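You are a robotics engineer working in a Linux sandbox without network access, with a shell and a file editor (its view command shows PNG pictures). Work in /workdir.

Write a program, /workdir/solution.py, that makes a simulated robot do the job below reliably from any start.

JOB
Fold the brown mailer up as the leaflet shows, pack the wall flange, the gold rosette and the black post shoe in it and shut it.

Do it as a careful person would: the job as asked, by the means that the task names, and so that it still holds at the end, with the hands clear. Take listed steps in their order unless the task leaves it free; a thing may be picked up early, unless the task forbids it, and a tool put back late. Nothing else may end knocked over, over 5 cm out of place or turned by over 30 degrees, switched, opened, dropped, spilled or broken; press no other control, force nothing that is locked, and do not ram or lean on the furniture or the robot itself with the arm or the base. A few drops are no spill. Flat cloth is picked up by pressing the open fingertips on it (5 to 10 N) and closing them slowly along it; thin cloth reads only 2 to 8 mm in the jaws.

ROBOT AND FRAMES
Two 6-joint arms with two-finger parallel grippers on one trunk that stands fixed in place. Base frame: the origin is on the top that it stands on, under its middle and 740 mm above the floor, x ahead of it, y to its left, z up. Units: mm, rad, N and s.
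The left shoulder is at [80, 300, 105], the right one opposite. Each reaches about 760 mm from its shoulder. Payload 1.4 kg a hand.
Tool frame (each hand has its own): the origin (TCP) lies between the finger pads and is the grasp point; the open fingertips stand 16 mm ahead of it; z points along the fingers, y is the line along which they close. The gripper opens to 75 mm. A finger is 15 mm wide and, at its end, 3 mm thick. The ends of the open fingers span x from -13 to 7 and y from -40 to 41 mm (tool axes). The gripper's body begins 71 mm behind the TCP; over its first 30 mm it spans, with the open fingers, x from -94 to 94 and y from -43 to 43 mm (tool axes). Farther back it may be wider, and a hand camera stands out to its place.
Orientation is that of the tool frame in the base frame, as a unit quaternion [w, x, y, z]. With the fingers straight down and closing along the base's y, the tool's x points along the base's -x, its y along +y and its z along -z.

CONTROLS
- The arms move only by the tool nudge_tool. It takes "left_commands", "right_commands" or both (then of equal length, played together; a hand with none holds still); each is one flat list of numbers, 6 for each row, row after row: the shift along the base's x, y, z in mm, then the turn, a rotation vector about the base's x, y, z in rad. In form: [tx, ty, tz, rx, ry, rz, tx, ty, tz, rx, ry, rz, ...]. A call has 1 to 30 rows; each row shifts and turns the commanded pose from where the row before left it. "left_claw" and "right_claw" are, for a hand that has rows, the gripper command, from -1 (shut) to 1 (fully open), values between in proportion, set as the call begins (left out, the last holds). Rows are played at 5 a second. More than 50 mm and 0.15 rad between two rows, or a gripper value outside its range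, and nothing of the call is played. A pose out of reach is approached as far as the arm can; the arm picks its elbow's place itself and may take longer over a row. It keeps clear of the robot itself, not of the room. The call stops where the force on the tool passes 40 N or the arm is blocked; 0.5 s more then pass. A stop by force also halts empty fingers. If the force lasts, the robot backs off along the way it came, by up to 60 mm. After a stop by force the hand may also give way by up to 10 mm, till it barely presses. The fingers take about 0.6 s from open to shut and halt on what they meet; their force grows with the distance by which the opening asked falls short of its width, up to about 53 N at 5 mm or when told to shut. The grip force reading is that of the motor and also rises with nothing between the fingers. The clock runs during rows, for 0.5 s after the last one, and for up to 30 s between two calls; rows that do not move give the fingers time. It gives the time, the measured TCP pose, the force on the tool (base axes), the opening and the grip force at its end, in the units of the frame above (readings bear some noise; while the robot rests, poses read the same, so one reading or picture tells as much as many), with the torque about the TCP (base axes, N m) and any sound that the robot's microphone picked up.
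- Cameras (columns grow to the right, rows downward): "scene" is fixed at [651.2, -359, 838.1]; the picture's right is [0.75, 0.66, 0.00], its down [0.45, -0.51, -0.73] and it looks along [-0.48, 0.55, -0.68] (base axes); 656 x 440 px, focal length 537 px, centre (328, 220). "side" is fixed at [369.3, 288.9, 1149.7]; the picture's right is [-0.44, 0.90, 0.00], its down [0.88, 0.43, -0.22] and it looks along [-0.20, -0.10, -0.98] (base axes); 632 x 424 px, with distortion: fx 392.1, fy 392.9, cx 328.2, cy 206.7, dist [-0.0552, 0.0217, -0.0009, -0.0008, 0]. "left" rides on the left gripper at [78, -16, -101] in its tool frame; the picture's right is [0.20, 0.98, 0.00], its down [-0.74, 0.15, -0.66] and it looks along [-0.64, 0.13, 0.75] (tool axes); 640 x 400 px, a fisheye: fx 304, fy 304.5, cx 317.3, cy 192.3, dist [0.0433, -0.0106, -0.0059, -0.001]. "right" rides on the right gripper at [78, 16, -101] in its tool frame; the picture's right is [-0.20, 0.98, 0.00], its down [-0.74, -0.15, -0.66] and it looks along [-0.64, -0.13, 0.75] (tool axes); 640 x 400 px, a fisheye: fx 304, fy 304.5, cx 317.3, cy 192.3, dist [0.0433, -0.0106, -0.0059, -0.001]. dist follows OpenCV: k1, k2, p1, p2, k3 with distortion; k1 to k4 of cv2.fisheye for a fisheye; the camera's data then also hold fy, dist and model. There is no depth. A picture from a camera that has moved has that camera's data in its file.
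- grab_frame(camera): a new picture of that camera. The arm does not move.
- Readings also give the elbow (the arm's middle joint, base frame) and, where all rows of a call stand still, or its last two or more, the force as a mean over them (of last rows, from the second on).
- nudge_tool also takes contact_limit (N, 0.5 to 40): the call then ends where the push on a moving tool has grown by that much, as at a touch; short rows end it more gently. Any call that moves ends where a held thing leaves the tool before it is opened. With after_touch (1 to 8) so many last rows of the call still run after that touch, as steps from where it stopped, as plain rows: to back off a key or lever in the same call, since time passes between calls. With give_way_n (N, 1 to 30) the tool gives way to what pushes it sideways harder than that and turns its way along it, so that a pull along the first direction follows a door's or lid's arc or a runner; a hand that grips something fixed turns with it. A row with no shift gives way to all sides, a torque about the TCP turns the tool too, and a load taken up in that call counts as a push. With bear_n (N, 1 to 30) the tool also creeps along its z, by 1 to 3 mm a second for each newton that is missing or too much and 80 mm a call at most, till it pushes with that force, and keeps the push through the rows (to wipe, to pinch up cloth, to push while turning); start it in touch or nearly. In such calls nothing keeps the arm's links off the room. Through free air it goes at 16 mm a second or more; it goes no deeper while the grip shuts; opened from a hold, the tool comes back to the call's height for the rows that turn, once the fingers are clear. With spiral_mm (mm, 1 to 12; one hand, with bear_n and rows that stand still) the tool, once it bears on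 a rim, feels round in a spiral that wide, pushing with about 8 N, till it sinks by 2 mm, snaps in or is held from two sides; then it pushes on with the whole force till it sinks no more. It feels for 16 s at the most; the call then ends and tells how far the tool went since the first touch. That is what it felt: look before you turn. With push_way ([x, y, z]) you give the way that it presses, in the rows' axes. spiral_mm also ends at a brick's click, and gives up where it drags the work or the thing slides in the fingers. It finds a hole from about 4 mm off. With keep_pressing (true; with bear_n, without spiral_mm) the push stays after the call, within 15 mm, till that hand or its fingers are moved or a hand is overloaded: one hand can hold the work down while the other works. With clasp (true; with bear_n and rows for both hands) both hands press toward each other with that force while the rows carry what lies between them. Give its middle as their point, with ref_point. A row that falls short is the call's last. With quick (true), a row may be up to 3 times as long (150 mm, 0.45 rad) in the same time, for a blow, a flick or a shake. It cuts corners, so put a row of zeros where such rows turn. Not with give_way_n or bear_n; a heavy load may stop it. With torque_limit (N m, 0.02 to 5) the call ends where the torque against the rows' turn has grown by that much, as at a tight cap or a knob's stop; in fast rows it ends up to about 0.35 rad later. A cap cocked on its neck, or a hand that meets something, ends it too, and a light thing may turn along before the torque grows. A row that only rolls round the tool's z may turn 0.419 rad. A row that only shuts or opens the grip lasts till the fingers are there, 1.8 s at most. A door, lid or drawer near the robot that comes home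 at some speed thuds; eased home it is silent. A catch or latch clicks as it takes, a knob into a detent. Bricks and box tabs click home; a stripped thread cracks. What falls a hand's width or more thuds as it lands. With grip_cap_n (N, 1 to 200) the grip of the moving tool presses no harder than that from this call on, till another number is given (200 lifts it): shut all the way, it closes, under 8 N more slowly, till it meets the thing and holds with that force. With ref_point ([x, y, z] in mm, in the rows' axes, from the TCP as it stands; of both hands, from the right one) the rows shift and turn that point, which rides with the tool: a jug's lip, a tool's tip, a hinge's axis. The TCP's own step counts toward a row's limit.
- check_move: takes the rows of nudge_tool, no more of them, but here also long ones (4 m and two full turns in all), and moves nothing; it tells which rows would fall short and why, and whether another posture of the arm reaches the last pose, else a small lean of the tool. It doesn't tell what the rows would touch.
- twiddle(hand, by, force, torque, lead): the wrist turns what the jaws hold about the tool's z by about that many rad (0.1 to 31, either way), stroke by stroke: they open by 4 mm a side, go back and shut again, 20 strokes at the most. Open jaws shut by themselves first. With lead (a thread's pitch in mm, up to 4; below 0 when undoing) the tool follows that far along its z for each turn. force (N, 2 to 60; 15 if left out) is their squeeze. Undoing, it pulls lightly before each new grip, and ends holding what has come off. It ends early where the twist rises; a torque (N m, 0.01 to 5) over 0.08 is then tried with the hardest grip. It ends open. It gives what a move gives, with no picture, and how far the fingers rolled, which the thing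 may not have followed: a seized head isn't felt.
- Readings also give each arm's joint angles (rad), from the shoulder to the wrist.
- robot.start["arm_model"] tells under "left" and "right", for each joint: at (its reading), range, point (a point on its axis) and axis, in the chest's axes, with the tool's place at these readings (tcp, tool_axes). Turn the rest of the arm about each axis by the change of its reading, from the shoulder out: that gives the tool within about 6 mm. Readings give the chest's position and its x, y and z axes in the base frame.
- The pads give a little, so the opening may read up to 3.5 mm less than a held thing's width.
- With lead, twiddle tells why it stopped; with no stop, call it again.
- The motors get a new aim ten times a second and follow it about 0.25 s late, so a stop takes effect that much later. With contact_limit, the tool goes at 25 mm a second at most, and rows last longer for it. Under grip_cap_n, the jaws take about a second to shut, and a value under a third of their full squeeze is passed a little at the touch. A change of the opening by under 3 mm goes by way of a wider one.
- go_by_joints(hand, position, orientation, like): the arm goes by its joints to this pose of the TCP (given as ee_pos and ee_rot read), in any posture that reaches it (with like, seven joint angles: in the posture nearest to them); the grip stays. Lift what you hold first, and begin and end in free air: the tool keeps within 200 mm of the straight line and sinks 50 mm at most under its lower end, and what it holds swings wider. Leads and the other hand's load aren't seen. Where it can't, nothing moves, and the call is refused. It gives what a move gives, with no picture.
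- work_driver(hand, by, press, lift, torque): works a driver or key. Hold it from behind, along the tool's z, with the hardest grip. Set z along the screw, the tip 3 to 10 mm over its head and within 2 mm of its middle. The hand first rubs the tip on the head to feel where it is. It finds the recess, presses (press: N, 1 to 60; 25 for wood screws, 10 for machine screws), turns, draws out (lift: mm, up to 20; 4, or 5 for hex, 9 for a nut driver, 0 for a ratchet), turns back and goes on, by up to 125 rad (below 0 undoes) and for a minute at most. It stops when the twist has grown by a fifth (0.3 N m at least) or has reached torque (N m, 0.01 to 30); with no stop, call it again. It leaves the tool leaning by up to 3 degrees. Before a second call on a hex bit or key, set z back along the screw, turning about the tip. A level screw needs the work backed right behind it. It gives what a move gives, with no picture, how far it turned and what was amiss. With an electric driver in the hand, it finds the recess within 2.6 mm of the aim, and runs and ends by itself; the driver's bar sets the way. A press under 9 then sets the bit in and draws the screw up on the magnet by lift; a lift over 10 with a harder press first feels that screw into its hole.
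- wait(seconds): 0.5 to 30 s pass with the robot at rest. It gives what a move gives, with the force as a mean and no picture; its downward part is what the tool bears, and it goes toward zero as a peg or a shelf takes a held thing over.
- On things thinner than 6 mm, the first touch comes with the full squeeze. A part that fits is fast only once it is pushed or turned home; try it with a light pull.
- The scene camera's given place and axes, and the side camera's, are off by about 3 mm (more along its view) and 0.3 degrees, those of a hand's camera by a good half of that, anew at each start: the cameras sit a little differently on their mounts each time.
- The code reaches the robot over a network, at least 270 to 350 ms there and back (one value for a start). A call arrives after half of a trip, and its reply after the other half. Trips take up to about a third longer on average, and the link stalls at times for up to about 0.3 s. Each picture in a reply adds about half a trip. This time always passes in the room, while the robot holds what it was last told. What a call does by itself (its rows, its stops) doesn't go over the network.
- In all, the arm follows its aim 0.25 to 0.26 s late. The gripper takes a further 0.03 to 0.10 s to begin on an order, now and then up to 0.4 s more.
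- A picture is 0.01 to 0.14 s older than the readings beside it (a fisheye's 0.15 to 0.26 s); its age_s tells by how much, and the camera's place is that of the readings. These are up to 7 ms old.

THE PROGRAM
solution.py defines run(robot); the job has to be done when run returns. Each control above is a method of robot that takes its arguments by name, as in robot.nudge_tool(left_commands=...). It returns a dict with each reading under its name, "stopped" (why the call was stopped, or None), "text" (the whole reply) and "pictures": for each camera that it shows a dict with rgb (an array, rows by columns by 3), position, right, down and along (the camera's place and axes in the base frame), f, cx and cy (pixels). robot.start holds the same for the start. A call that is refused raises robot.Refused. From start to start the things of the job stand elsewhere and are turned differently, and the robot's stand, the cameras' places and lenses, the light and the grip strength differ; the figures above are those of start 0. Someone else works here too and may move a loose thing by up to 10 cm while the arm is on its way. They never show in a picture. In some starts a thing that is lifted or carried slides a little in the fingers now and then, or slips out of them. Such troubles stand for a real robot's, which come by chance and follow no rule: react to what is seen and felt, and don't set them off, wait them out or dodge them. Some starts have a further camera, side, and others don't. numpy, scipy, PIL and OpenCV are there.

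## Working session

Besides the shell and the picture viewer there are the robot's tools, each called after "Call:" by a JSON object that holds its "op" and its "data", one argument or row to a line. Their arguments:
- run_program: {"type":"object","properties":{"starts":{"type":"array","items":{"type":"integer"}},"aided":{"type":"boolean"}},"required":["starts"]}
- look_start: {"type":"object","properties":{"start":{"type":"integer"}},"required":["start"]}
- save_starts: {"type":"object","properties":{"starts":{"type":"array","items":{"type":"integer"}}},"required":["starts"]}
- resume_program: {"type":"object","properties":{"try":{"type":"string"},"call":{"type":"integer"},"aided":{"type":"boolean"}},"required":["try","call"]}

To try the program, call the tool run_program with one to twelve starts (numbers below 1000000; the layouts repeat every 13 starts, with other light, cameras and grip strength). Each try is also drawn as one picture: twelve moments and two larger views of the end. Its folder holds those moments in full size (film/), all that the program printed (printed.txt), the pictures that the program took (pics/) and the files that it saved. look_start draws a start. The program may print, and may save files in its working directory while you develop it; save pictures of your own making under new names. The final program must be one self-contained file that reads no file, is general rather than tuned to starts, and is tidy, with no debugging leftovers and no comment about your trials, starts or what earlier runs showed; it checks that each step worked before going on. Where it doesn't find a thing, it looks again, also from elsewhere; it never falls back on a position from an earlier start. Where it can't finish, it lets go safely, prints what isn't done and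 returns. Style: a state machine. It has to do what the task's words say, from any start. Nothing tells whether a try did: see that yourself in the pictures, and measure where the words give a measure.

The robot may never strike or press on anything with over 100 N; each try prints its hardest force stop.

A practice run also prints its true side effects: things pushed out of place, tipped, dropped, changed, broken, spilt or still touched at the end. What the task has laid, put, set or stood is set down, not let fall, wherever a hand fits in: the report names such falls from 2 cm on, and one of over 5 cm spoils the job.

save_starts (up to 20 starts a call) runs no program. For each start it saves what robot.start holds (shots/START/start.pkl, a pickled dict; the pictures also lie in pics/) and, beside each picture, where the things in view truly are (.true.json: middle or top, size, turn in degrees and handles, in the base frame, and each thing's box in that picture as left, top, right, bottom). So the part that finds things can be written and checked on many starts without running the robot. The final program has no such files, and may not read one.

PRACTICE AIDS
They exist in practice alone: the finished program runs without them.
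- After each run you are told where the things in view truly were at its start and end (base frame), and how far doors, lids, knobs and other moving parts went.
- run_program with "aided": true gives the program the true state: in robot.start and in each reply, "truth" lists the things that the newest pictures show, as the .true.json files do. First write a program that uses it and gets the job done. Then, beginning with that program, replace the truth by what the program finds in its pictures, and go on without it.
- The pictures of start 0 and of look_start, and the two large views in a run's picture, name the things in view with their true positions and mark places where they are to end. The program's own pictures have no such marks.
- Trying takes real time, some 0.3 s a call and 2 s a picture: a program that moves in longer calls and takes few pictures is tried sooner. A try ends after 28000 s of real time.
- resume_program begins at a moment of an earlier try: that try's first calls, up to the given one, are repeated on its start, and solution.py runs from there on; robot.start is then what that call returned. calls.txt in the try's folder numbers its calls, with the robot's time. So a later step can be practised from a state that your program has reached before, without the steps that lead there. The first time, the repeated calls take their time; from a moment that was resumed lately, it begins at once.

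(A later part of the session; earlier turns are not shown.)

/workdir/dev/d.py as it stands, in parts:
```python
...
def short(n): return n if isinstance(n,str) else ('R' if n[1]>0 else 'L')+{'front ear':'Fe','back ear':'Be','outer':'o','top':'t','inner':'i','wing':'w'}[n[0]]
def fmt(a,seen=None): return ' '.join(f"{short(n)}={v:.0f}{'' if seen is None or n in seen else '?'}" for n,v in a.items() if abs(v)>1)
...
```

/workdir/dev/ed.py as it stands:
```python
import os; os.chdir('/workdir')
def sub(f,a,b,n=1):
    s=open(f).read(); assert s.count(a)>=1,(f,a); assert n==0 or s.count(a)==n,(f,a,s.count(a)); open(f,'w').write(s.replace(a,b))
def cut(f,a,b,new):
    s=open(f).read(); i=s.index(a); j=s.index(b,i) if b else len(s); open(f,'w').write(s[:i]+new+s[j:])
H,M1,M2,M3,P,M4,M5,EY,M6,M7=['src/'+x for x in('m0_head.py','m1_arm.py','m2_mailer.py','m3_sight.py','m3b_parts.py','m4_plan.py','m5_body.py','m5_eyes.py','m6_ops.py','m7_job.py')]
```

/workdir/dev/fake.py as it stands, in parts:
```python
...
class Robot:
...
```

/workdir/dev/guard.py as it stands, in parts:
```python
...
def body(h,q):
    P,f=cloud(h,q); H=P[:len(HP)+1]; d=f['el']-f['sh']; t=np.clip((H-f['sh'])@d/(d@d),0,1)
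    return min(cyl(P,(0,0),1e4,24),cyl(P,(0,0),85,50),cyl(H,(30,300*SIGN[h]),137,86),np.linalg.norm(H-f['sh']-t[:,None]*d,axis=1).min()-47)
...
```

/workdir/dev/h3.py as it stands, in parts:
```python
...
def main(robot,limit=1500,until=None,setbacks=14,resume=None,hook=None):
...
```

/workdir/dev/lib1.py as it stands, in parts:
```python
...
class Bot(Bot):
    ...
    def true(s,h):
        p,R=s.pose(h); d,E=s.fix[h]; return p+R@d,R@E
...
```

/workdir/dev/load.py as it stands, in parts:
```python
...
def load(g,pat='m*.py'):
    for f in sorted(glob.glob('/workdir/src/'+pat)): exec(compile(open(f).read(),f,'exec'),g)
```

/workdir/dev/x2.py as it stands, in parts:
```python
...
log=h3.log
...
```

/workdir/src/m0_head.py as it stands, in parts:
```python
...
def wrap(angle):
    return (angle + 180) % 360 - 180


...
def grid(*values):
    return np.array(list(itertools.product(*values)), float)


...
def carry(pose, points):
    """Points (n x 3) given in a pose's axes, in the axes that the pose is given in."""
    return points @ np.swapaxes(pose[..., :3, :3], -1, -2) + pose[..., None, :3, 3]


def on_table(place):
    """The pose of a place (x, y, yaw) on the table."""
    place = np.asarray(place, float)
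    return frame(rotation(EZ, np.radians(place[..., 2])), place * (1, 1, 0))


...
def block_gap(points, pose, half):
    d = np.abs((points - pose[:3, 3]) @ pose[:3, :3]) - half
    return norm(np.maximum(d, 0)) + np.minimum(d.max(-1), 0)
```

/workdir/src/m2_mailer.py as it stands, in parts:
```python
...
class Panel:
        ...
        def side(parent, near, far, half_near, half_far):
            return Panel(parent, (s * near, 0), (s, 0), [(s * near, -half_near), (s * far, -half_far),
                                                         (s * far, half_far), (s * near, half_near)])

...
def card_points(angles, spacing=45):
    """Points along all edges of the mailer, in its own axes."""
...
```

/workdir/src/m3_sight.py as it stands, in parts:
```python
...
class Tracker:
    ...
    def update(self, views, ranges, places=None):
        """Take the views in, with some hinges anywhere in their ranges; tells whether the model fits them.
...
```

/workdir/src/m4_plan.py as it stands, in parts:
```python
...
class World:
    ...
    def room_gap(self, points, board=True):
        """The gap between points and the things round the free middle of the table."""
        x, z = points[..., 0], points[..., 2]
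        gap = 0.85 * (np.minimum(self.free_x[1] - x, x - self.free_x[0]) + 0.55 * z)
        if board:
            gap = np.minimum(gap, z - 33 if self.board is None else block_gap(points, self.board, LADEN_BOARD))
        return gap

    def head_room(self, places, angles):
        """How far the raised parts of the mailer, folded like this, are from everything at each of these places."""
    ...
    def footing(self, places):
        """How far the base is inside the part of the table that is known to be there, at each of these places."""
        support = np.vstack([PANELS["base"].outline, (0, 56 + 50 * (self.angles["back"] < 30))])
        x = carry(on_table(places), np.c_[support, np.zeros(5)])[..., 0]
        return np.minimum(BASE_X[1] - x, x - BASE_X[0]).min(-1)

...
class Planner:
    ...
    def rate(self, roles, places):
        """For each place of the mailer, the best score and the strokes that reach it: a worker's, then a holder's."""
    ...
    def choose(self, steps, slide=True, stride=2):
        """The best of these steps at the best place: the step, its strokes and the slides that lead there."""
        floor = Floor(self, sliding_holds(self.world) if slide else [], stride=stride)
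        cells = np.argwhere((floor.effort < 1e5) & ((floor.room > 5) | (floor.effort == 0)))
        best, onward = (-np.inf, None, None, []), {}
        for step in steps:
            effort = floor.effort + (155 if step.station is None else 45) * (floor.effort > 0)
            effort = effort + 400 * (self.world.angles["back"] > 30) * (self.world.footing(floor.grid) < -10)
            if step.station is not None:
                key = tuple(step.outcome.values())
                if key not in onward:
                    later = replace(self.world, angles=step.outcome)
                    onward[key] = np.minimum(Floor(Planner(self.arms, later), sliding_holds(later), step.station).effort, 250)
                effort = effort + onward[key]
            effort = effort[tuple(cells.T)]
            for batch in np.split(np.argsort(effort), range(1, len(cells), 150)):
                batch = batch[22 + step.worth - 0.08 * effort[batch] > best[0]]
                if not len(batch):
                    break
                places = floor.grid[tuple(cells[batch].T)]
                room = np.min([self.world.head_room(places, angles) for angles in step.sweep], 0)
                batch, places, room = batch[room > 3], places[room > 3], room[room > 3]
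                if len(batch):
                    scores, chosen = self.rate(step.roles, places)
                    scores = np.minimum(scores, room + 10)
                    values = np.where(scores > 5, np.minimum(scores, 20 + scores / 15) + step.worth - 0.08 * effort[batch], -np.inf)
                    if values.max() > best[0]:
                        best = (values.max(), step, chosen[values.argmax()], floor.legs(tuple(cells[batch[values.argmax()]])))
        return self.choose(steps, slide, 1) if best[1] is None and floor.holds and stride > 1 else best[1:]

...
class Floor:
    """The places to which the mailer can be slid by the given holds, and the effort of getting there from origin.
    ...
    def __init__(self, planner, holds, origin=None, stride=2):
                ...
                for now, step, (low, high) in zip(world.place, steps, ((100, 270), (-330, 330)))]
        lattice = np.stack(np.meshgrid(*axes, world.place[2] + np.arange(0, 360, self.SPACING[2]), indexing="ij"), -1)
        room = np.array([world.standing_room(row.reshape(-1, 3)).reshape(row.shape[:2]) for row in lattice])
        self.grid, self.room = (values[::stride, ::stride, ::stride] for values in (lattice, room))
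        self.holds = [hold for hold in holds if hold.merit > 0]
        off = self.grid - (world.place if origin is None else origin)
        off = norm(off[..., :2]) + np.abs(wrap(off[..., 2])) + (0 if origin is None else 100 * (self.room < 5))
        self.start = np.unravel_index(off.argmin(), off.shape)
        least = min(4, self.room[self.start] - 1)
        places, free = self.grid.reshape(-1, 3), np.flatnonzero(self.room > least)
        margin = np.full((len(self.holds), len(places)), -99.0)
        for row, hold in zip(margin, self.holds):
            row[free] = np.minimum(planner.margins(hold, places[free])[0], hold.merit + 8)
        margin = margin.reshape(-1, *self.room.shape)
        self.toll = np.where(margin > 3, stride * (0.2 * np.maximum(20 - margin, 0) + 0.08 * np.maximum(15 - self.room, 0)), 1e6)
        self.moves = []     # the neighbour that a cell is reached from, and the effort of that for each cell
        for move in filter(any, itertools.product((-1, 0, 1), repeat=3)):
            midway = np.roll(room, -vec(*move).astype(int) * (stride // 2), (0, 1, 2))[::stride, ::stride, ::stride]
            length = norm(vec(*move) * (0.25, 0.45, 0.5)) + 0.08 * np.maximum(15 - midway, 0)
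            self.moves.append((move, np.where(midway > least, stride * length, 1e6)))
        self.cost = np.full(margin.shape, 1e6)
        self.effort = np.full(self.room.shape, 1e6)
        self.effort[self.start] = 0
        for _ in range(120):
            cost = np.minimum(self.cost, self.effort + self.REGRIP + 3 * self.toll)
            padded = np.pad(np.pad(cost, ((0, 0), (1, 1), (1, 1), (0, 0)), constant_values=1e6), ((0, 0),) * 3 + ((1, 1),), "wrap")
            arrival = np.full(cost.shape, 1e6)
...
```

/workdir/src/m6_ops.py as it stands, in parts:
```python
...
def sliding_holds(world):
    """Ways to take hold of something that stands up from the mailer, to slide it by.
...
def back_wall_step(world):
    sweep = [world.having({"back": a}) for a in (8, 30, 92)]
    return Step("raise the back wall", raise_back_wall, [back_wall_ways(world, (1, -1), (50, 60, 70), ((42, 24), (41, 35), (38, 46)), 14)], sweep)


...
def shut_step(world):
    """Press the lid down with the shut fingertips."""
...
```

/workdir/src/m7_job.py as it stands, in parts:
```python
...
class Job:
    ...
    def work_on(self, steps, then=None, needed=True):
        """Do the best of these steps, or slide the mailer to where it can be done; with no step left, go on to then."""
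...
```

```bash
cd /workdir; cat > dev/t9.py <<'EOF'
from fake import *
w,st,_=pickle.load(open('/tmp/fk_8_BACK_WALL.pkl','rb'))
j=Job(Robot()); j.world.__dict__.update(w.__dict__); w=j.world; P=j.body.planner
print(w.place,fmt(w.angles),w.board[:2,3])
t=time.time(); F=Floor(P,sliding_holds(w)); print('floor',time.time()-t,F.room[F.start],(F.effort<1e5).sum(),(F.room>5).sum())
step=back_wall_step(w); pl=F.grid.reshape(-1,3)
room=np.min([w.head_room(pl,a) for a in step.sweep],0); k=np.flatnonzero((room>3)&(F.room.ravel()>-12))
sc,ch=P.rate(step.roles,pl[k])
for i in np.argsort(-sc)[:45]:
    if sc[i]>5: print(pl[k[i]][:2],round(wrap(pl[k[i]][2])),f'sc {sc[i]:.0f} head {room[k[i]]:.0f} room {F.room.ravel()[k[i]]:.0f} eff {F.effort.ravel()[k[i]]:.0f}',ch[i][0].hand,short(ch[i][0].how['name']))
print('reach',F.grid[F.effort<1e5][:60].round().tolist())
EOF
./R dev/t9.py
```

```text
[118.  76. -88.] front=93 RFe=-20 RBe=91 LFe=-20 LBe=91 [ 266.3 -207.3]
floor 1.6273231506347656 7.4066072784797825 227 260
[154. 142.] -64 sc 13 head 8 room -10 eff 1000000 left RBe
[172. 142.] -52 sc 13 head 4 room -9 eff 1000000 left RBe
[190. 208.] -40 sc 13 head 6 room 4 eff 1000000 left RBe
[172. 175.] -52 sc 13 head 8 room -8 eff 1000000 left RBe
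[208. 241.] 164 sc 13 head 4 room -12 eff 1000000 left LBe
[208. 241.] -28 sc 13 head 4 room -4 eff 1000000 left RBe
[154. 208.] -160 sc 11 head 8 room -8 eff 1000000 left LBe
[190. 241.] -148 sc 11 head 11 room 11 eff 1000000 left LBe
[136. 175.] -112 sc 11 head 11 room 3 eff 1000000 left RBe
[172. 241.] -136 sc 11 head 13 room 9 eff 1000000 left LBe
[118. 175.] -124 sc 11 head 11 room 1 eff 1000000 left RBe
[172. 208.] -160 sc 11 head 8 room -5 eff 1000000 left LBe
[190. 241.] -136 sc 11 head 11 room -6 eff 1000000 left LBe
[118.  76.] -76 sc 11 head 33 room -10 eff 1000000 left RBe
[136. 175.] -124 sc 11 head 17 room 4 eff 1000000 left RBe
[208. 241.] -148 sc 11 head 9 room -4 eff 1000000 left LBe
[190. 208.] -160 sc 10 head 8 room -11 eff 1000000 left LBe
[136. 208.] -160 sc 8 head 4 room -11 eff 1000000 left LBe
[154. 175.] -124 sc 8 head 12 room -1 eff 1000000 left RBe
[190. 208.] -148 sc 8 head 6 room -11 eff 1000000 left LBe
[190. 208.] -136 sc 7 head 11 room -6 eff 1000000 left LBe
[208. 208.] -148 sc 5 head 6 room -8 eff 1000000 left LBe
reach [[100.0, 76.0, -88.0], [100.0, 76.0, -76.0], [100.0, 109.0, -76.0], [100.0, 142.0, -76.0], [118.0, 76.0, -88.0], [118.0, 109.0, -88.0], [118.0, 175.0, -64.0], [118.0, 241.0, 68.0], [118.0, 274.0, 68.0], [118.0, 307.0, 68.0], [118.0, 307.0, 116.0], [136.0, 10.0, 8.0], [136.0, 43.0, 20.0], [136.0, 76.0, 32.0], [136.0, 76.0, 44.0], [136.0, 109.0, -28.0], [136.0, 109.0, -16.0], [136.0, 109.0, 32.0], [136.0, 109.0, 44.0], [136.0, 109.0, 56.0], [136.0, 109.0, 68.0], [136.0, 142.0, -40.0], [136.0, 142.0, -28.0], [136.0, 142.0, 32.0], [136.0, 142.0, 44.0], [136.0, 175.0, -52.0], [136.0, 175.0, -40.0], [136.0, 175.0, 20.0], [136.0, 175.0, 32.0], [136.0, 175.0, 44.0], [136.0, 208.0, 20.0], [136.0, 208.0, 32.0], [136.0, 208.0, 44.0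], [136.0, 208.0, 56.0], [136.0, 241.0, 32.0], [136.0, 241.0, 44.0], [136.0, 241.0, 56.0], [136.0, 241.0, 68.0], [136.0, 241.0, 80.0], [136.0, 274.0, 44.0], [136.0, 274.0, 56.0], [136.0, 274.0, 68.0], [136.0, 274.0, 80.0], [136.0, 274.0, 92.0], [136.0, 274.0, 104.0], [136.0, 307.0, 68.0], [136.0, 307.0, 80.0], [136.0, 307.0, 92.0], [136.0, 307.0, 104.0], [136.0, 307.0, 116.0], [136.0, 307.0, 128.0], [154.0, 10.0, 8.0], [154.0, 10.0, 20.0], [154.0, 43.0, 8.0], [154.0, 43.0, 20.0], [154.0, 43.0, 32.0], [154.0, 76.0, 20.0], [154.0, 76.0, 32.0], [154.0, 76.0, 44.0], [154.0, 76.0, 56.0]]
```

```bash
cd /workdir; cat > dev/t9.py <<'EOF'
from fake import *
w,st,_=pickle.load(open('/tmp/fk_8_BACK_WALL.pkl','rb'))
j=Job(Robot()); j.world.__dict__.update(w.__dict__); w=j.world; P=j.body.planner
t=time.time(); F=Floor(P,sliding_holds(w),stride=1); print('floor',time.time()-t,F.room[F.start],(F.effort<1e5).sum(),(F.room>5).sum())
step=back_wall_step(w); pl=F.grid.reshape(-1,3)
k=np.flatnonzero(F.room.ravel()>2); room=np.min([w.head_room(pl[k],a) for a in step.sweep],0); k,room=k[room>3],room[room>3]
sc,ch=P.rate(step.roles,pl[k])
def parts(p):
    T=on_table(p); pts=carry(T,card_points(w.angles)); return f"board {block_gap(pts,w.board,LADEN_BOARD).min():.0f} leaf {w.room_gap(pts,False).min():.0f} foot {w.footing(p[None])[0]:.0f} head {w.head_room(p[None],w.angles)[0]:.0f}"
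for i in np.argsort(-sc)[:40]:
    if sc[i]>5: print(pl[k[i]][:2],round(wrap(pl[k[i]][2])),f'sc {sc[i]:.0f} sweep {room[i]:.0f} room {F.room.ravel()[k[i]]:.0f} eff {F.effort.ravel()[k[i]]:.0f}',ch[i][0].hand,short(ch[i][0].how['name']),parts(pl[k[i]]))
for n in (7,8,11,12,0,1):
    for f in glob.glob(f'/workdir/shots/{n}/pics/*scene.true.json')+glob.glob(f'/workdir/shots/{n}/pics/*side.true.json'):
        print(n,[(t['name'],t['centre'],t.get('size'),t.get('yaw')) for t in json.load(open(f))['things'] if 'mailer' not in t['name'] and t['name'] not in PARTS and 'board' not in t['name']])
EOF
./R dev/t9.py
```

```text
floor 18.006704092025757 7.4066072784797825 2189 2192
[190. 208.] -40 sc 13 sweep 6 room 4 eff 1000000 left RBe board 102 leaf -1 foot -10 head 6
[199.  224.5] -34 sc 13 sweep 4 room 3 eff 1000000 left RBe board 140 leaf -2 foot -20 head 4
[172. 241.] -142 sc 12 sweep 7 room 7 eff 1000000 left LBe board 41 leaf 16 foot 8 head 7
[181. 241.] -148 sc 12 sweep 8 room 8 eff 1000000 left LBe board 27 leaf 16 foot -2 head 8
[190.  257.5] -142 sc 11 sweep 7 room 6 eff 1000000 left LBe board 60 leaf 1 foot -10 head 7
[181. 241.] -142 sc 11 sweep 13 room 13 eff 1000000 left LBe board 43 leaf 9 foot -1 head 13
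[136.  191.5] -112 sc 11 sweep 5 room 3 eff 1000000 left RBe board 51 leaf -2 foot 7 head 5
[190. 241.] -148 sc 11 sweep 11 room 11 eff 1000000 left LBe board 28 leaf 9 foot -11 head 11
[172.  224.5] -142 sc 11 sweep 21 room 18 eff 1000000 left LBe board 25 leaf 16 foot 8 head 21
[136. 175.] -112 sc 11 sweep 11 room 3 eff 1000000 left RBe board 35 leaf -2 foot 7 head 11
[172. 241.] -136 sc 11 sweep 13 room 9 eff 1000000 left LBe board 59 leaf 4 foot 10 head 13
[127. 175.] -124 sc 11 sweep 18 room 9 eff 1000000 left RBe board 19 leaf 19 foot -15 head 18
[190. 241.] -142 sc 11 sweep 17 room 6 eff 1000000 left LBe board 44 leaf 1 foot -10 head 19
[181.  224.5] -148 sc 11 sweep 17 room 3 eff 1000000 left LBe board 10 leaf 16 foot -2 head 20
[127. 175.] -118 sc 11 sweep 13 room 9 eff 1000000 left RBe board 16 leaf 11 foot -9 head 13
[136. 175.] -118 sc 11 sweep 20 room 8 eff 1000000 left RBe board 18 leaf 3 foot 0 head 20
[199. 241.] -148 sc 11 sweep 15 room 5 eff 1000000 left LBe board 30 leaf 1 foot -20 head 15
[181.  224.5] -142 sc 11 sweep 24 room 14 eff 1000000 left LBe board 26 leaf 9 foot -1 head 25
[136. 175.] -124 sc 11 sweep 17 room 4 eff 1000000 left RBe board 11 leaf 11 foot -6 head 25
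[163.  224.5] -142 sc 11 sweep 17 room 16 eff 1000000 left LBe board 23 leaf 24 foot 11 head 17
[190.  224.5] -148 sc 11 sweep 19 room 5 eff 1000000 left LBe board 12 leaf 9 foot -11 head 26
[145.  191.5] -124 sc 11 sweep 25 room 8 eff 1000000 left RBe board 22 leaf 3 foot 3 head 25
[136. 175.] -130 sc 11 sweep 15 room 2 eff 1000000 left RBe board 9 leaf 22 foot -10 head 32
[136.  191.5] -118 sc 11 sweep 11 room 8 eff 1000000 left RBe board 34 leaf 3 foot 0 head 11
[190.  224.5] -142 sc 11 sweep 17 room 6 eff 1000000 left LBe board 28 leaf 1 foot -10 head 31
[118. 175.] -118 sc 10 sweep 4 room 4 eff 1000000 left RBe board 16 leaf 18 foot -18 head 4
[145. 175.] -130 sc 10 sweep 17 room 4 eff 1000000 left RBe board 11 leaf 14 foot -1 head 39
[181. 208.] -142 sc 10 sweep 17 room 3 eff 1000000 left LBe board 10 leaf 9 foot -1 head 39
[199.  224.5] -148 sc 9 sweep 17 room 5 eff 1000000 left LBe board 13 leaf 1 foot -20 head 30
[154. 175.] -130 sc 8 sweep 19 room 2 eff 1000000 left RBe board 12 leaf 7 foot 8 head 45
[190. 208.] -142 sc 7 sweep 17 room 5 eff 1000000 left LBe board 12 leaf 1 foot -10 head 44
[136.  191.5] -124 sc 7 sweep 17 room 16 eff 1000000 left RBe board 23 leaf 11 foot -6 head 17
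[136.  158.5] -112 sc 6 sweep 6 room 3 eff 1000000 left RBe board 19 leaf -2 foot 7 head 6
[163. 241.] -136 sc 6 sweep 8 room 8 eff 1000000 left LBe board 58 leaf 12 foot 13 head 8
[145.  191.5] -130 sc 6 sweep 27 room 18 eff 1000000 left RBe board 27 leaf 14 foot -1 head 27
[172.  224.5] -136 sc 5 sweep 25 room 9 eff 1000000 left LBe board 43 leaf 4 foot 10 head 25
7 [('leaflet', [532.0, -117.0, 133.0], [420.0, 193.0, 265.0], -90.0)]
7 [('leaflet', [532.0, -117.0, 133.0], [420.0, 193.0, 265.0], -90.0)]
8 [('leaflet', [538.0, 112.0, 133.0], [420.0, 193.0, 265.0], -87.0)]
8 [('leaflet', [538.0, 112.0, 133.0], [420.0, 193.0, 265.0], -87.0)]
11 [('leaflet', [540.0, 131.0, 133.0], [420.0, 193.0, 265.0], -89.0)]
11 [('leaflet', [540.0, 131.0, 133.0], [420.0, 193.0, 265.0], -89.0)]
12 [('leaflet', [540.0, -106.0, 133.0], [420.0, 193.0, 265.0], -89.0)]
12 [('leaflet', [540.0, -106.0, 133.0], [420.0, 193.0, 265.0], -89.0)]
0 []
0 []
1 []
1 []
```

```bash
cd /workdir; cat > dev/e1.py <<'EOF'
from ed import *
sub(M4,'''        least = min(4, self.room[self.start] - 1)
''','''        least = self.least = min(4 if stride > 1 else -3, self.room[self.start] - 1)
''')
sub(M4,'((floor.room > 5) | (floor.effort == 0))','((floor.room > 2.5 * stride) | (floor.effort == 0))')
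sub(M4,'least = self.least = ','least = ')
sub(M4,'+ 0.08 * np.maximum(15 - midway, 0)','+ 0.08 * np.maximum(15 - midway, 0) + 0.3 * np.maximum(4 - midway, 0)')
EOF
./R dev/e1.py; (FROM=BACK_WALL timeout 560 ./R dev/fake.py 8 > /tmp/f8.txt 2>&1 &  timeout 560 ./R dev/fake.py 7 > /tmp/f7.txt 2>&1; wait); cat /tmp/f8.txt /tmp/f7.txt
```

```text
8 [ 136.  109. -100.] | l>(190,208,-40) raise_RBe:l13 | l>(172,142,-40) | r>(199,142,-100) front_RFe:rl22 front_RFe:rl12 priseLi:l16 l>(181,76,-124) front_LFe:lr21 front_LFe:lr13 l>(217,241,-88) priseRi:l19 | l>(145,-6,-100) roll_i:lr9 l>(235,290,-88) roll_i:rl10 | l>(217,59,-88) | pack:r19 pack:r20 pack:l19 | lid_fltuck:rl22 lid_flRw:rl10 l>(163,-39,-100) lid_flLw:lr9 overbeRw:rl10 overbeLw:lr10 | bring_Rw:rl10 | tuck_i:rl15 | | The mailer is folded, packed and shut.
   calls 456 sim 1054s cpu 163s
7 [ 115. -113.  -91.] | | priseLBe:r27 creaseLBe:l15 l>(151,19,-175) prisefront:r27 r>(169,85,149) creasefront:l21 creasefront:r17 l>(169,151,17) l>(133,-14,-91) priseRBe:l27 creaseLBe:r19 creaseRBe:r19 creaseRBe:l19 | raise_RBe:r14 | l>(225,0,-90) | front_LFe:lr10 front_LFe:lr13 priseRi:r14 front_RFe:rl10 front_RFe:rl13 priseLi:l14 | roll_i:rl14 roll_i:lr14 | | pack:r19 pack:r20 pack:r19 | lid_fltuck:lr9 lid_flRw:rl9 lid_flLw:lr9 overbeLw:lr10 overbeRw:rl10 | bring_Rw:rl19 | tuck_i:rl25 | | The mailer is folded, packed and shut.
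   calls 526 sim 1230s cpu 159s
```

```bash
cd /workdir; mkdir -p bak/086; cp src/*.py bak/086/; cat >> dev/x2.py <<'EOF'
def D(j):
    if int(os.getcwd().split('start')[-1]) in (15603,15607):
        old=Job.tuck
        def tuck(s):
            if s.visits[s.state]==1:
                log('forced outside'); return s.work_on([shut_step(s.world)])
            return old(s)
        Job.tuck=tuck
EOF
cat > solution.py <<'EOF'
import sys; sys.path.insert(0,'/workdir/dev')
import h3,x2
def run(robot): h3.main(robot,limit=3000,setbacks=10,hook=x2.D)
EOF
./R -c "import x2"; grep -n "^def \|^class " src/m6_ops.py | wc -l
```

```text
69
```

Call:
{"op": "run_program", "data": {
  "starts": [15600,15601,15602,15603,15605,15606,15607,15608,15609,15610,15611,15612],
  "aided": true
}}

```text
start 15600: the program ran to its end; ended at 1700 s after 795 calls; force stops 0; side effects: none; picture: runs/086_start15600/film.png
truly, at the start (base frame, mm): brown mailer middle [130.0, 130.0, 2.0], turned 99.0 degrees; wall flange middle [129.0, 461.0, 24.0], turned 5.0 degrees; brown mailer inside top [126.0, 130.0, 3.0], turned 99.0 degrees; gold rosette middle [122.0, 546.0, 24.0], turned 5.0 degrees; black post shoe middle [115.0, 631.0, 23.0], turned 5.0 degrees; brown mailer right front ear middle [200.0, 264.0, 2.0], turned to -0.0 degrees (shut 90.0, open 0.0); brown mailer front wall middle [221.0, 145.0, 2.0], turned to 0.0 degrees (shut 90.0, open 0.0); brown mailer right outer wall middle [108.0, 262.0, 2.0], turned to -0.0 degrees (shut 90.0, open 0.0); brown mailer right wall top middle [102.0, 301.0, 2.0], turned to 0.0 degrees (shut 90.0, open 0.0); brown mailer right inner wall middle [96.0, 339.0, 2.0], turned to 0.0 degrees (shut 90.0, open 0.0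); brown mailer left front ear middle [239.0, 27.0, 2.0], turned to -0.0 degrees (shut 90.0, open 0.0); brown mailer left inner wall middle [165.0, -78.0, 2.0], turned to 0.0 degrees (shut 90.0, open 0.0); brown mailer left wall top middle [159.0, -40.0, 2.0], turned to 0.0 degrees (shut 90.0, open 0.0); order board middle [122.0, 546.0, 8.0], turned 5.0 degrees; brown mailer right back ear middle [21.0, 234.0, 2.0], turned to 0.0 degrees (shut 90.0, open 0.0); brown mailer left outer wall middle [152.0, -2.0, 2.0], turned to -0.0 degrees (shut 90.0, open 0.0)
truly, at the end (base frame, mm): order board middle [122.0, 546.0, 8.0], turned 5.0 degrees; brown mailer right wall top middle [174.0, -93.0, 73.0], turned to 85.0 degrees (shut 90.0, open 0.0); brown mailer left wall top middle [164.0, 97.0, 73.0], turned to 81.6 degrees (shut 90.0, open 0.0); brown mailer right outer wall middle [174.0, -97.0, 37.0], turned to 89.6 degrees (shut 90.0, open 0.0); brown mailer left outer wall middle [164.0, 100.0, 37.0], turned to 89.7 degrees (shut 90.0, open 0.0); brown mailer right inner wall middle [174.0, -90.0, 38.0], turned to 94.4 degrees (shut 90.0, open 0.0); brown mailer left inner wall middle [164.0, 93.0, 39.0], turned to 97.7 degrees (shut 90.0, open 0.0); brown mailer left lid wing middle [166.0, 89.0, 44.0], turned to 89.2 degrees (shut 90.0, open 0.0)
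truly, parts that move: brown mailer right front ear turns from 90 (shut) to 0 (open) degrees: -0 at the start, -42.7 to 150.5 on the way, 89.5 at the end; brown mailer front wall turns from 90 (shut) to 0 (open) degrees: 0 at the start, 0 to 152.2 on the way, 87.9 at the end; brown mailer right outer wall turns from 90 (shut) to 0 (open) degrees: -0 at the start, -2.7 to 90.4 on the way, 89.6 at the end; brown mailer right wall top turns from 90 (shut) to 0 (open) degrees: 0 at the start, -1 to 89.3 on the way, 85 at the end; brown mailer right inner wall turns from 90 (shut) to 0 (open) degrees: 0 at the start, 0 to 107.1 on the way, 94.4 at the end; brown mailer left front ear turns from 90 (shut) to 0 (open) degrees: -0 at the start, -42.7 to 149.4 on the way, 89.5 at the end; brown mailer left inner wall turns from 90 (shut) to 0 (open) degrees: 0 at the start, 0 to 136.1 on the way, 97.7 at the end; brown mailer left wall top turns from 90 (shut) to 0 (open) degrees: 0 at the start, -1 to 87.2 on the way, 81.6 at the end

start 15601: the program ran to its end; ended at 1920 s after 894 calls; force stops 4, the hardest at 41 N; side effects: none; picture: runs/086_start15601/film.png
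truly, at the start (base frame, mm): brown mailer middle [143.0, 98.0, 2.0], turned 81.0 degrees; wall flange middle [67.0, 484.0, 24.0], turned 4.0 degrees; brown mailer inside top [139.0, 99.0, 3.0], turned 81.0 degrees; gold rosette middle [61.0, 569.0, 24.0], turned 4.0 degrees; black post shoe middle [55.0, 654.0, 23.0], turned 4.0 degrees; brown mailer right front ear middle [251.0, 203.0, 2.0], turned to -0.0 degrees (shut 90.0, open 0.0); brown mailer right inner wall middle [175.0, 307.0, 2.0], turned to 0.0 degrees (shut 90.0, open 0.0); brown mailer right wall top middle [169.0, 269.0, 2.0], turned to 0.0 degrees (shut 90.0, open 0.0); brown mailer right outer wall middle [163.0, 230.0, 2.0], turned to -0.0 degrees (shut 90.0, open 0.0); brown mailer front wall middle [233.0, 84.0, 2.0], turned to 0.0 degrees (shut 90.0, open 0.0); brown mailer left front ear middle [214.0, -34.0, 2.0], turned to -0.0 degrees (shut 90.0, open 0.0); brown mailer right back ear middle [71.0, 230.0, 2.0], turned to 0.0 degrees (shut 90.0, open 0.0); brown mailer left inner wall middle [111.0, -111.0, 2.0], turned to 0.0 degrees (shut 90.0, open 0.0); brown mailer left wall top middle [117.0, -73.0, 2.0], turned to 0.0 degrees (shut 90.0, open 0.0); brown mailer left outer wall middle [123.0, -34.0, 2.0], turned to -0.0 degrees (shut 90.0, open 0.0); brown mailer back wall middle [52.0, 112.0, 2.0], turned to -0.0 degrees (shut 90.0, open 0.0)
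truly, at the end (base frame, mm): order board middle [61.0, 569.0, 8.0], turned 4.0 degrees; brown mailer left wall top middle [240.0, 92.0, 73.0], turned to 88.9 degrees (shut 90.0, open 0.0); brown mailer right wall top middle [230.0, -98.0, 73.0], turned to 85.6 degrees (shut 90.0, open 0.0); brown mailer left outer wall middle [240.0, 96.0, 37.0], turned to 89.6 degrees (shut 90.0, open 0.0); brown mailer left inner wall middle [240.0, 89.0, 38.0], turned to 90.5 degrees (shut 90.0, open 0.0); brown mailer right outer wall middle [229.0, -101.0, 37.0], turned to 89.6 degrees (shut 90.0, open 0.0); brown mailer left lid wing middle [243.0, 84.0, 44.0], turned to 89.2 degrees (shut 90.0, open 0.0); brown mailer right inner wall middle [230.0, -94.0, 38.0], turned to 93.9 degrees (shut 90.0, open 0.0); brown mailer right lid wing middle [234.0, -90.0, 44.0], turned to 89.0 degrees (shut 90.0, open 0.0); brown mailer right front ear middle [197.0, -96.0, 37.0], turned to 89.5 degrees (shut 90.0, open 0.0)
truly, parts that move: brown mailer right front ear turns from 90 (shut) to 0 (open) degrees: -0 at the start, -46 to 149.4 on the way, 89.5 at the end; brown mailer right inner wall turns from 90 (shut) to 0 (open) degrees: 0 at the start, -0.3 to 109.7 on the way, 93.9 at the end; brown mailer right wall top turns from 90 (shut) to 0 (open) degrees: 0 at the start, -0.8 to 94.6 on the way, 85.6 at the end; brown mailer right outer wall turns from 90 (shut) to 0 (open) degrees: -0 at the start, -2.3 to 90.4 on the way, 89.6 at the end; brown mailer front wall turns from 90 (shut) to 0 (open) degrees: 0 at the start, 0 to 153.1 on the way, 87.6 at the end; brown mailer left front ear turns from 90 (shut) to 0 (open) degrees: -0 at the start, -46 to 149.5 on the way,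 89.5 at the end; brown mailer right back ear turns from 90 (shut) to 0 (open) degrees: 0 at the start, 0 to 152.8 on the way, 89.5 at the end; brown mailer left inner wall turns from 90 (shut) to 0 (open) degrees: 0 at the start, 0 to 107.4 on the way, 90.5 at the end

start 15602: the program ran to its end; ended at 1773 s after 846 calls; force stops 2, the hardest at 45 N; side effects: none; picture: runs/086_start15602/film.png
truly, at the start (base frame, mm): brown mailer middle [150.0, 129.0, 2.0], turned 65.0 degrees; wall flange middle [201.0, 671.0, 24.0], turned 158.0 degrees; brown mailer inside top [146.0, 130.0, 3.0], turned 65.0 degrees; gold rosette middle [169.0, 593.0, 24.0], turned 158.0 degrees; black post shoe middle [137.0, 514.0, 23.0], turned 158.0 degrees; brown mailer right front ear middle [282.0, 200.0, 2.0], turned to -0.0 degrees (shut 90.0, open 0.0); brown mailer right inner wall middle [238.0, 321.0, 2.0], turned to 0.0 degrees (shut 90.0, open 0.0); brown mailer right wall top middle [222.0, 286.0, 2.0], turned to 0.0 degrees (shut 90.0, open 0.0); brown mailer right outer wall middle [206.0, 250.0, 2.0], turned to -0.0 degrees (shut 90.0, open 0.0); brown mailer front wall middle [233.0, 90.0, 2.0], turned to 0.0 degrees (shut 90.0, open 0.0); brown mailer right back ear middle [117.0, 276.0, 2.0], turned to 0.0 degrees (shut 90.0, open 0.0); brown mailer left front ear middle [182.0, -18.0, 2.0], turned to -0.0 degrees (shut 90.0, open 0.0); brown mailer back wall middle [66.0, 167.0, 2.0], turned to -0.0 degrees (shut 90.0, open 0.0); brown mailer right lid wing middle [31.0, 307.0, 2.0], turned to 0.0 degrees (shut 90.0, open 0.0); order board middle [169.0, 593.0, 8.0], turned 158.0 degrees; brown mailer left inner wall middle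 [62.0, -63.0, 2.0], turned to 0.0 degrees (shut 90.0, open 0.0)
truly, at the end (base frame, mm): order board middle [169.0, 593.0, 8.0], turned 158.0 degrees; brown mailer right wall top middle [187.0, -104.0, 73.0], turned to 84.9 degrees (shut 90.0, open 0.0); brown mailer right outer wall middle [187.0, -108.0, 37.0], turned to 89.6 degrees (shut 90.0, open 0.0); brown mailer right inner wall middle [186.0, -100.0, 38.0], turned to 94.5 degrees (shut 90.0, open 0.0); brown mailer right lid wing middle [190.0, -96.0, 44.0], turned to 89.2 degrees (shut 90.0, open 0.0); brown mailer right front ear middle [154.0, -107.0, 37.0], turned to 89.5 degrees (shut 90.0, open 0.0); brown mailer left wall top middle [170.0, 85.0, 73.0], turned to 85.3 degrees (shut 90.0, open 0.0); brown mailer left outer wall middle [170.0, 89.0, 37.0], turned to 89.6 degrees (shut 90.0, open 0.0); brown mailer left inner wall middle [171.0, 82.0, 38.0], turned to 94.2 degrees (shut 90.0, open 0.0); brown mailer left lid wing middle [175.0, 78.0, 44.0], turned to 89.2 degrees (shut 90.0, open 0.0); brown mailer left front ear middle [137.0, 82.0, 37.0], turned to 89.5 degrees (shut 90.0, open 0.0)
truly, parts that move: brown mailer right front ear turns from 90 (shut) to 0 (open) degrees: -0 at the start, -41.6 to 150.4 on the way, 89.5 at the end; brown mailer right inner wall turns from 90 (shut) to 0 (open) degrees: 0 at the start, -0.3 to 109.3 on the way, 94.5 at the end; brown mailer right wall top turns from 90 (shut) to 0 (open) degrees: 0 at the start, -0.7 to 99 on the way, 84.9 at the end; brown mailer right outer wall turns from 90 (shut) to 0 (open) degrees: -0 at the start, -2.3 to 90.3 on the way, 89.6 at the end; brown mailer front wall turns from 90 (shut) to 0 (open) degrees: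 0 at the start, 0 to 152.1 on the way, 86.7 at the end; brown mailer right back ear turns from 90 (shut) to 0 (open) degrees: 0 at the start, 0 to 152.2 on the way, 89.5 at the end; brown mailer left front ear turns from 90 (shut) to 0 (open) degrees: -0 at the start, -41.6 to 149.2 on the way, 89.5 at the end; brown mailer back wall turns from 90 (shut) to 0 (open) degrees: -0 at the start, -0.4 to 92.4 on the way, 89.5 at the end

start 15603: the program ran to its end; ended at 2613 s after 1245 calls; force stops 3, the hardest at 43 N; side effects: fittings box left roll is still touched; picture: runs/086_start15603/film.png
truly, at the start (base frame, mm): brown mailer middle [183.0, 190.0, 2.0], turned 95.0 degrees; wall flange middle [3.0, 491.0, 24.0], turned -4.0 degrees; brown mailer inside top [179.0, 190.0, 3.0], turned 95.0 degrees; gold rosette middle [9.0, 576.0, 24.0], turned -4.0 degrees; black post shoe middle [15.0, 661.0, 23.0], turned -4.0 degrees; brown mailer right front ear middle [263.0, 317.0, 2.0], turned to -0.0 degrees (shut 90.0, open 0.0); brown mailer front wall middle [274.0, 198.0, 2.0], turned to 0.0 degrees (shut 90.0, open 0.0); brown mailer right outer wall middle [172.0, 324.0, 2.0], turned to -0.0 degrees (shut 90.0, open 0.0); brown mailer right wall top middle [169.0, 362.0, 2.0], turned to 0.0 degrees (shut 90.0, open 0.0); brown mailer left front ear middle [283.0, 78.0, 2.0], turned to -0.0 degrees (shut 90.0, open 0.0); brown mailer right inner wall middle [166.0, 400.0, 2.0], turned to 0.0 degrees (shut 90.0, open 0.0); brown mailer left outer wall middle [194.0, 56.0, 2.0], turned to -0.0 degrees (shut 90.0, open 0.0); brown mailer right back ear middle [83.0, 302.0, 2.0], turned to 0.0 degrees (shut 90.0, open 0.0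); brown mailer back wall middle [91.0, 182.0, 2.0], turned to -0.0 degrees (shut 90.0, open 0.0); brown mailer left inner wall middle [200.0, -20.0, 2.0], turned to 0.0 degrees (shut 90.0, open 0.0); brown mailer left wall top middle [197.0, 18.0, 2.0], turned to 0.0 degrees (shut 90.0, open 0.0)
truly, at the end (base frame, mm): brown mailer middle [230.0, -27.0, 2.0], turned -88.0 degrees; wall flange middle [259.0, -67.0, 12.0], turned 178.0 degrees; brown mailer inside top [234.0, -27.0, 3.0], turned -88.0 degrees; gold rosette middle [247.0, 23.0, 12.0], turned -48.0 degrees; black post shoe middle [210.0, -27.0, 11.0], turned -47.0 degrees; brown mailer left wall top middle [227.0, 68.0, 73.0], turned to 85.4 degrees (shut 90.0, open 0.0); brown mailer left lid wing middle [233.0, 61.0, 102.0], turned to 87.9 degrees (shut 90.0, open 0.0); brown mailer left outer wall middle [227.0, 71.0, 37.0], turned to 89.7 degrees (shut 90.0, open 0.0); brown mailer left inner wall middle [227.0, 64.0, 38.0], turned to 94.0 degrees (shut 90.0, open 0.0); brown mailer tuck flap middle [193.0, -28.0, 167.0], turned to 44.9 degrees (shut 90.0, open 0.0); brown mailer lid middle [256.0, -26.0, 117.0], turned to 36.9 degrees (shut 90.0, open 0.0); brown mailer front wall middle [173.0, -29.0, 37.0], turned to 89.5 degrees (shut 90.0, open 0.0); brown mailer back wall middle [287.0, -25.0, 37.0], turned to 88.6 degrees (shut 90.0, open 0.0); brown mailer right lid wing middle [238.0, -115.0, 102.0], turned to 87.8 degrees (shut 90.0, open 0.0); brown mailer right wall top middle [233.0, -122.0, 73.0], turned to 86.3 degrees (shut 90.0, open 0.0); brown mailer right inner wall middle [233.0, -119.0, 38.0], turned to 93.1 degrees (shut 90.0, open 0.0)
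truly, parts that move: brown mailer right front ear turns from 90 (shut) to 0 (open) degrees: -0 at the start, -49 to 149.8 on the way, 90 at the end; brown mailer front wall turns from 90 (shut) to 0 (open) degrees: 0 at the start, 0 to 153.9 on the way, 89.5 at the end; brown mailer right outer wall turns from 90 (shut) to 0 (open) degrees: -0 at the start, -2.3 to 90.4 on the way, 89.6 at the end; brown mailer right wall top turns from 90 (shut) to 0 (open) degrees: 0 at the start, -0.8 to 89.6 on the way, 86.3 at the end; brown mailer left front ear turns from 90 (shut) to 0 (open) degrees: -0 at the start, -49 to 149.4 on the way, 89.5 at the end; brown mailer right inner wall turns from 90 (shut) to 0 (open) degrees: 0 at the start, 0 to 110.9 on the way, 93.1 at the end; brown mailer left outer wall turns from 90 (shut) to 0 (open) degrees: -0 at the start, -1.7 to 90.4 on the way, 89.7 at the end; brown mailer right back ear turns from 90 (shut) to 0 (open) degrees: 0 at the start, 0 to 152.2 on the way, 89.5 at the end

start 15605: the program ran to its end; ended at 1603 s after 785 calls; force stops 0; side effects: none; picture: runs/086_start15605/film.png
truly, at the start (base frame, mm): brown mailer middle [152.0, 105.0, 2.0], turned 64.0 degrees; wall flange middle [35.0, 606.0, 24.0], turned -129.0 degrees; brown mailer inside top [149.0, 106.0, 3.0], turned 64.0 degrees; gold rosette middle [101.0, 552.0, 24.0], turned -129.0 degrees; black post shoe middle [167.0, 498.0, 23.0], turned -129.0 degrees; brown mailer right inner wall middle [245.0, 294.0, 2.0], turned to 0.0 degrees (shut 90.0, open 0.0); brown mailer right front ear middle [287.0, 173.0, 2.0], turned to -0.0 degrees (shut 90.0, open 0.0); brown mailer right wall top middle [228.0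, 260.0, 2.0], turned to 0.0 degrees (shut 90.0, open 0.0); brown mailer right outer wall middle [211.0, 225.0, 2.0], turned to -0.0 degrees (shut 90.0, open 0.0); brown mailer right back ear middle [124.0, 252.0, 2.0], turned to 0.0 degrees (shut 90.0, open 0.0); brown mailer front wall middle [235.0, 64.0, 2.0], turned to 0.0 degrees (shut 90.0, open 0.0); brown mailer left front ear middle [181.0, -43.0, 2.0], turned to -0.0 degrees (shut 90.0, open 0.0); brown mailer right lid wing middle [39.0, 286.0, 2.0], turned to 0.0 degrees (shut 90.0, open 0.0); brown mailer back wall middle [70.0, 145.0, 2.0], turned to -0.0 degrees (shut 90.0, open 0.0); order board middle [101.0, 552.0, 8.0], turned -129.0 degrees; brown mailer left inner wall middle [60.0, -85.0, 2.0], turned to 0.0 degrees (shut 90.0, open 0.0)
truly, at the end (base frame, mm): order board middle [101.0, 552.0, 8.0], turned -129.0 degrees; brown mailer right wall top middle [205.0, -118.0, 73.0], turned to 85.1 degrees (shut 90.0, open 0.0); brown mailer right outer wall middle [205.0, -122.0, 37.0], turned to 89.6 degrees (shut 90.0, open 0.0); brown mailer right inner wall middle [206.0, -115.0, 38.0], turned to 94.3 degrees (shut 90.0, open 0.0); brown mailer right lid wing middle [209.0, -111.0, 44.0], turned to 89.2 degrees (shut 90.0, open 0.0); brown mailer right front ear middle [172.0, -115.0, 37.0], turned to 89.5 degrees (shut 90.0, open 0.0); brown mailer left wall top middle [223.0, 71.0, 73.0], turned to 85.2 degrees (shut 90.0, open 0.0); brown mailer left outer wall middle [224.0, 74.0, 37.0], turned to 89.6 degrees (shut 90.0, open 0.0); brown mailer left inner wall middle [223.0, 67.0, 38.0], turned to 94.4 degrees (shut 90.0, open 0.0); brown mailer left lid wing middle [225.0, 63.0,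 44.0], turned to 89.0 degrees (shut 90.0, open 0.0); brown mailer left front ear middle [190.0, 74.0, 37.0], turned to 89.5 degrees (shut 90.0, open 0.0); brown mailer back wall middle [270.0, -29.0, 37.0], turned to 90.2 degrees (shut 90.0, open 0.0); brown mailer lid middle [216.0, -24.0, 70.0], turned to 92.2 degrees (shut 90.0, open 0.0)
truly, parts that move: brown mailer right inner wall turns from 90 (shut) to 0 (open) degrees: 0 at the start, -0.1 to 108.5 on the way, 94.3 at the end; brown mailer right front ear turns from 90 (shut) to 0 (open) degrees: -0 at the start, -45.9 to 149.1 on the way, 89.5 at the end; brown mailer right wall top turns from 90 (shut) to 0 (open) degrees: 0 at the start, -0.7 to 97.9 on the way, 85.1 at the end; brown mailer right outer wall turns from 90 (shut) to 0 (open) degrees: -0 at the start, -0.8 to 90.3 on the way, 89.6 at the end; brown mailer right back ear turns from 90 (shut) to 0 (open) degrees: 0 at the start, 0 to 152.2 on the way, 89.5 at the end; brown mailer front wall turns from 90 (shut) to 0 (open) degrees: 0 at the start, 0 to 153 on the way, 86.6 at the end; brown mailer left front ear turns from 90 (shut) to 0 (open) degrees: -0 at the start, -45.9 to 149.4 on the way, 89.5 at the end; brown mailer right lid wing turns from 90 (shut) to 0 (open) degrees: 0 at the start, 0 to 110.4 on the way, 89.2 at the end

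start 15606: the program ran to its end; ended at 1758 s after 811 calls; force stops 1, the hardest at 40 N; side effects: none; picture: runs/086_start15606/film.png
truly, at the start (base frame, mm): brown mailer middle [136.0, 138.0, 2.0], turned 83.0 degrees; wall flange middle [20.0, 682.0, 24.0], turned -149.0 degrees; brown mailer inside top [132.0, 138.0, 3.0], turned 83.0 degrees; gold rosette middle [63.0, 609.0, 24.0], turned -149.0 degrees; black post shoe middle [106.0, 536.0, 23.0], turned -149.0 degrees; brown mailer right front ear middle [240.0, 246.0, 2.0], turned to -0.0 degrees (shut 90.0, open 0.0); brown mailer front wall middle [227.0, 127.0, 2.0], turned to 0.0 degrees (shut 90.0, open 0.0); brown mailer right wall top middle [157.0, 309.0, 2.0], turned to 0.0 degrees (shut 90.0, open 0.0); brown mailer right inner wall middle [161.0, 347.0, 2.0], turned to 0.0 degrees (shut 90.0, open 0.0); brown mailer right outer wall middle [152.0, 271.0, 2.0], turned to -0.0 degrees (shut 90.0, open 0.0); brown mailer right back ear middle [60.0, 268.0, 2.0], turned to 0.0 degrees (shut 90.0, open 0.0); brown mailer left front ear middle [212.0, 8.0, 2.0], turned to -0.0 degrees (shut 90.0, open 0.0); brown mailer left inner wall middle [111.0, -72.0, 2.0], turned to 0.0 degrees (shut 90.0, open 0.0); brown mailer back wall middle [45.0, 149.0, 2.0], turned to -0.0 degrees (shut 90.0, open 0.0); brown mailer left wall top middle [115.0, -34.0, 2.0], turned to 0.0 degrees (shut 90.0, open 0.0); brown mailer left outer wall middle [120.0, 5.0, 2.0], turned to -0.0 degrees (shut 90.0, open 0.0)
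truly, at the end (base frame, mm): order board middle [63.0, 609.0, 8.0], turned -149.0 degrees; brown mailer right wall top middle [149.0, -113.0, 73.0], turned to 84.8 degrees (shut 90.0, open 0.0); brown mailer right outer wall middle [149.0, -116.0, 37.0], turned to 89.6 degrees (shut 90.0, open 0.0); brown mailer right inner wall middle [149.0, -109.0, 38.0], turned to 94.6 degrees (shut 90.0, open 0.0); brown mailer right front ear middle [116.0, -113.0, 37.0], turned to 89.5 degrees (shut 90.0, open 0.0); brown mailer left wall top middle [148.0, 77.0, 73.0], turned to 84.5 degrees (shut 90.0, open 0.0); brown mailer left outer wall middle [148.0, 81.0, 37.0], turned to 89.6 degrees (shut 90.0, open 0.0); brown mailer left lid wing middle [155.0, 70.0, 44.0], turned to 89.2 degrees (shut 90.0, open 0.0); brown mailer left inner wall middle [148.0, 74.0, 38.0], turned to 94.9 degrees (shut 90.0, open 0.0); brown mailer left front ear middle [115.0, 77.0, 37.0], turned to 89.5 degrees (shut 90.0, open 0.0)
truly, parts that move: brown mailer right front ear turns from 90 (shut) to 0 (open) degrees: -0 at the start, -44 to 149.6 on the way, 89.5 at the end; brown mailer front wall turns from 90 (shut) to 0 (open) degrees: 0 at the start, 0 to 152.5 on the way, 87 at the end; brown mailer right wall top turns from 90 (shut) to 0 (open) degrees: 0 at the start, -0.6 to 89.3 on the way, 84.8 at the end; brown mailer right inner wall turns from 90 (shut) to 0 (open) degrees: 0 at the start, -0.1 to 108.2 on the way, 94.6 at the end; brown mailer right outer wall turns from 90 (shut) to 0 (open) degrees: -0 at the start, -3.5 to 90.3 on the way, 89.6 at the end; brown mailer right back ear turns from 90 (shut) to 0 (open) degrees: 0 at the start, 0 to 152.5 on the way,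 89.5 at the end; brown mailer left front ear turns from 90 (shut) to 0 (open) degrees: -0 at the start, -44 to 149.5 on the way, 89.5 at the end; brown mailer left inner wall turns from 90 (shut) to 0 (open) degrees: 0 at the start, 0 to 109.6 on the way, 94.9 at the end

start 15607: the program ran to its end; ended at 2398 s after 1153 calls; force stops 0; side effects: none; picture: runs/086_start15607/film.png
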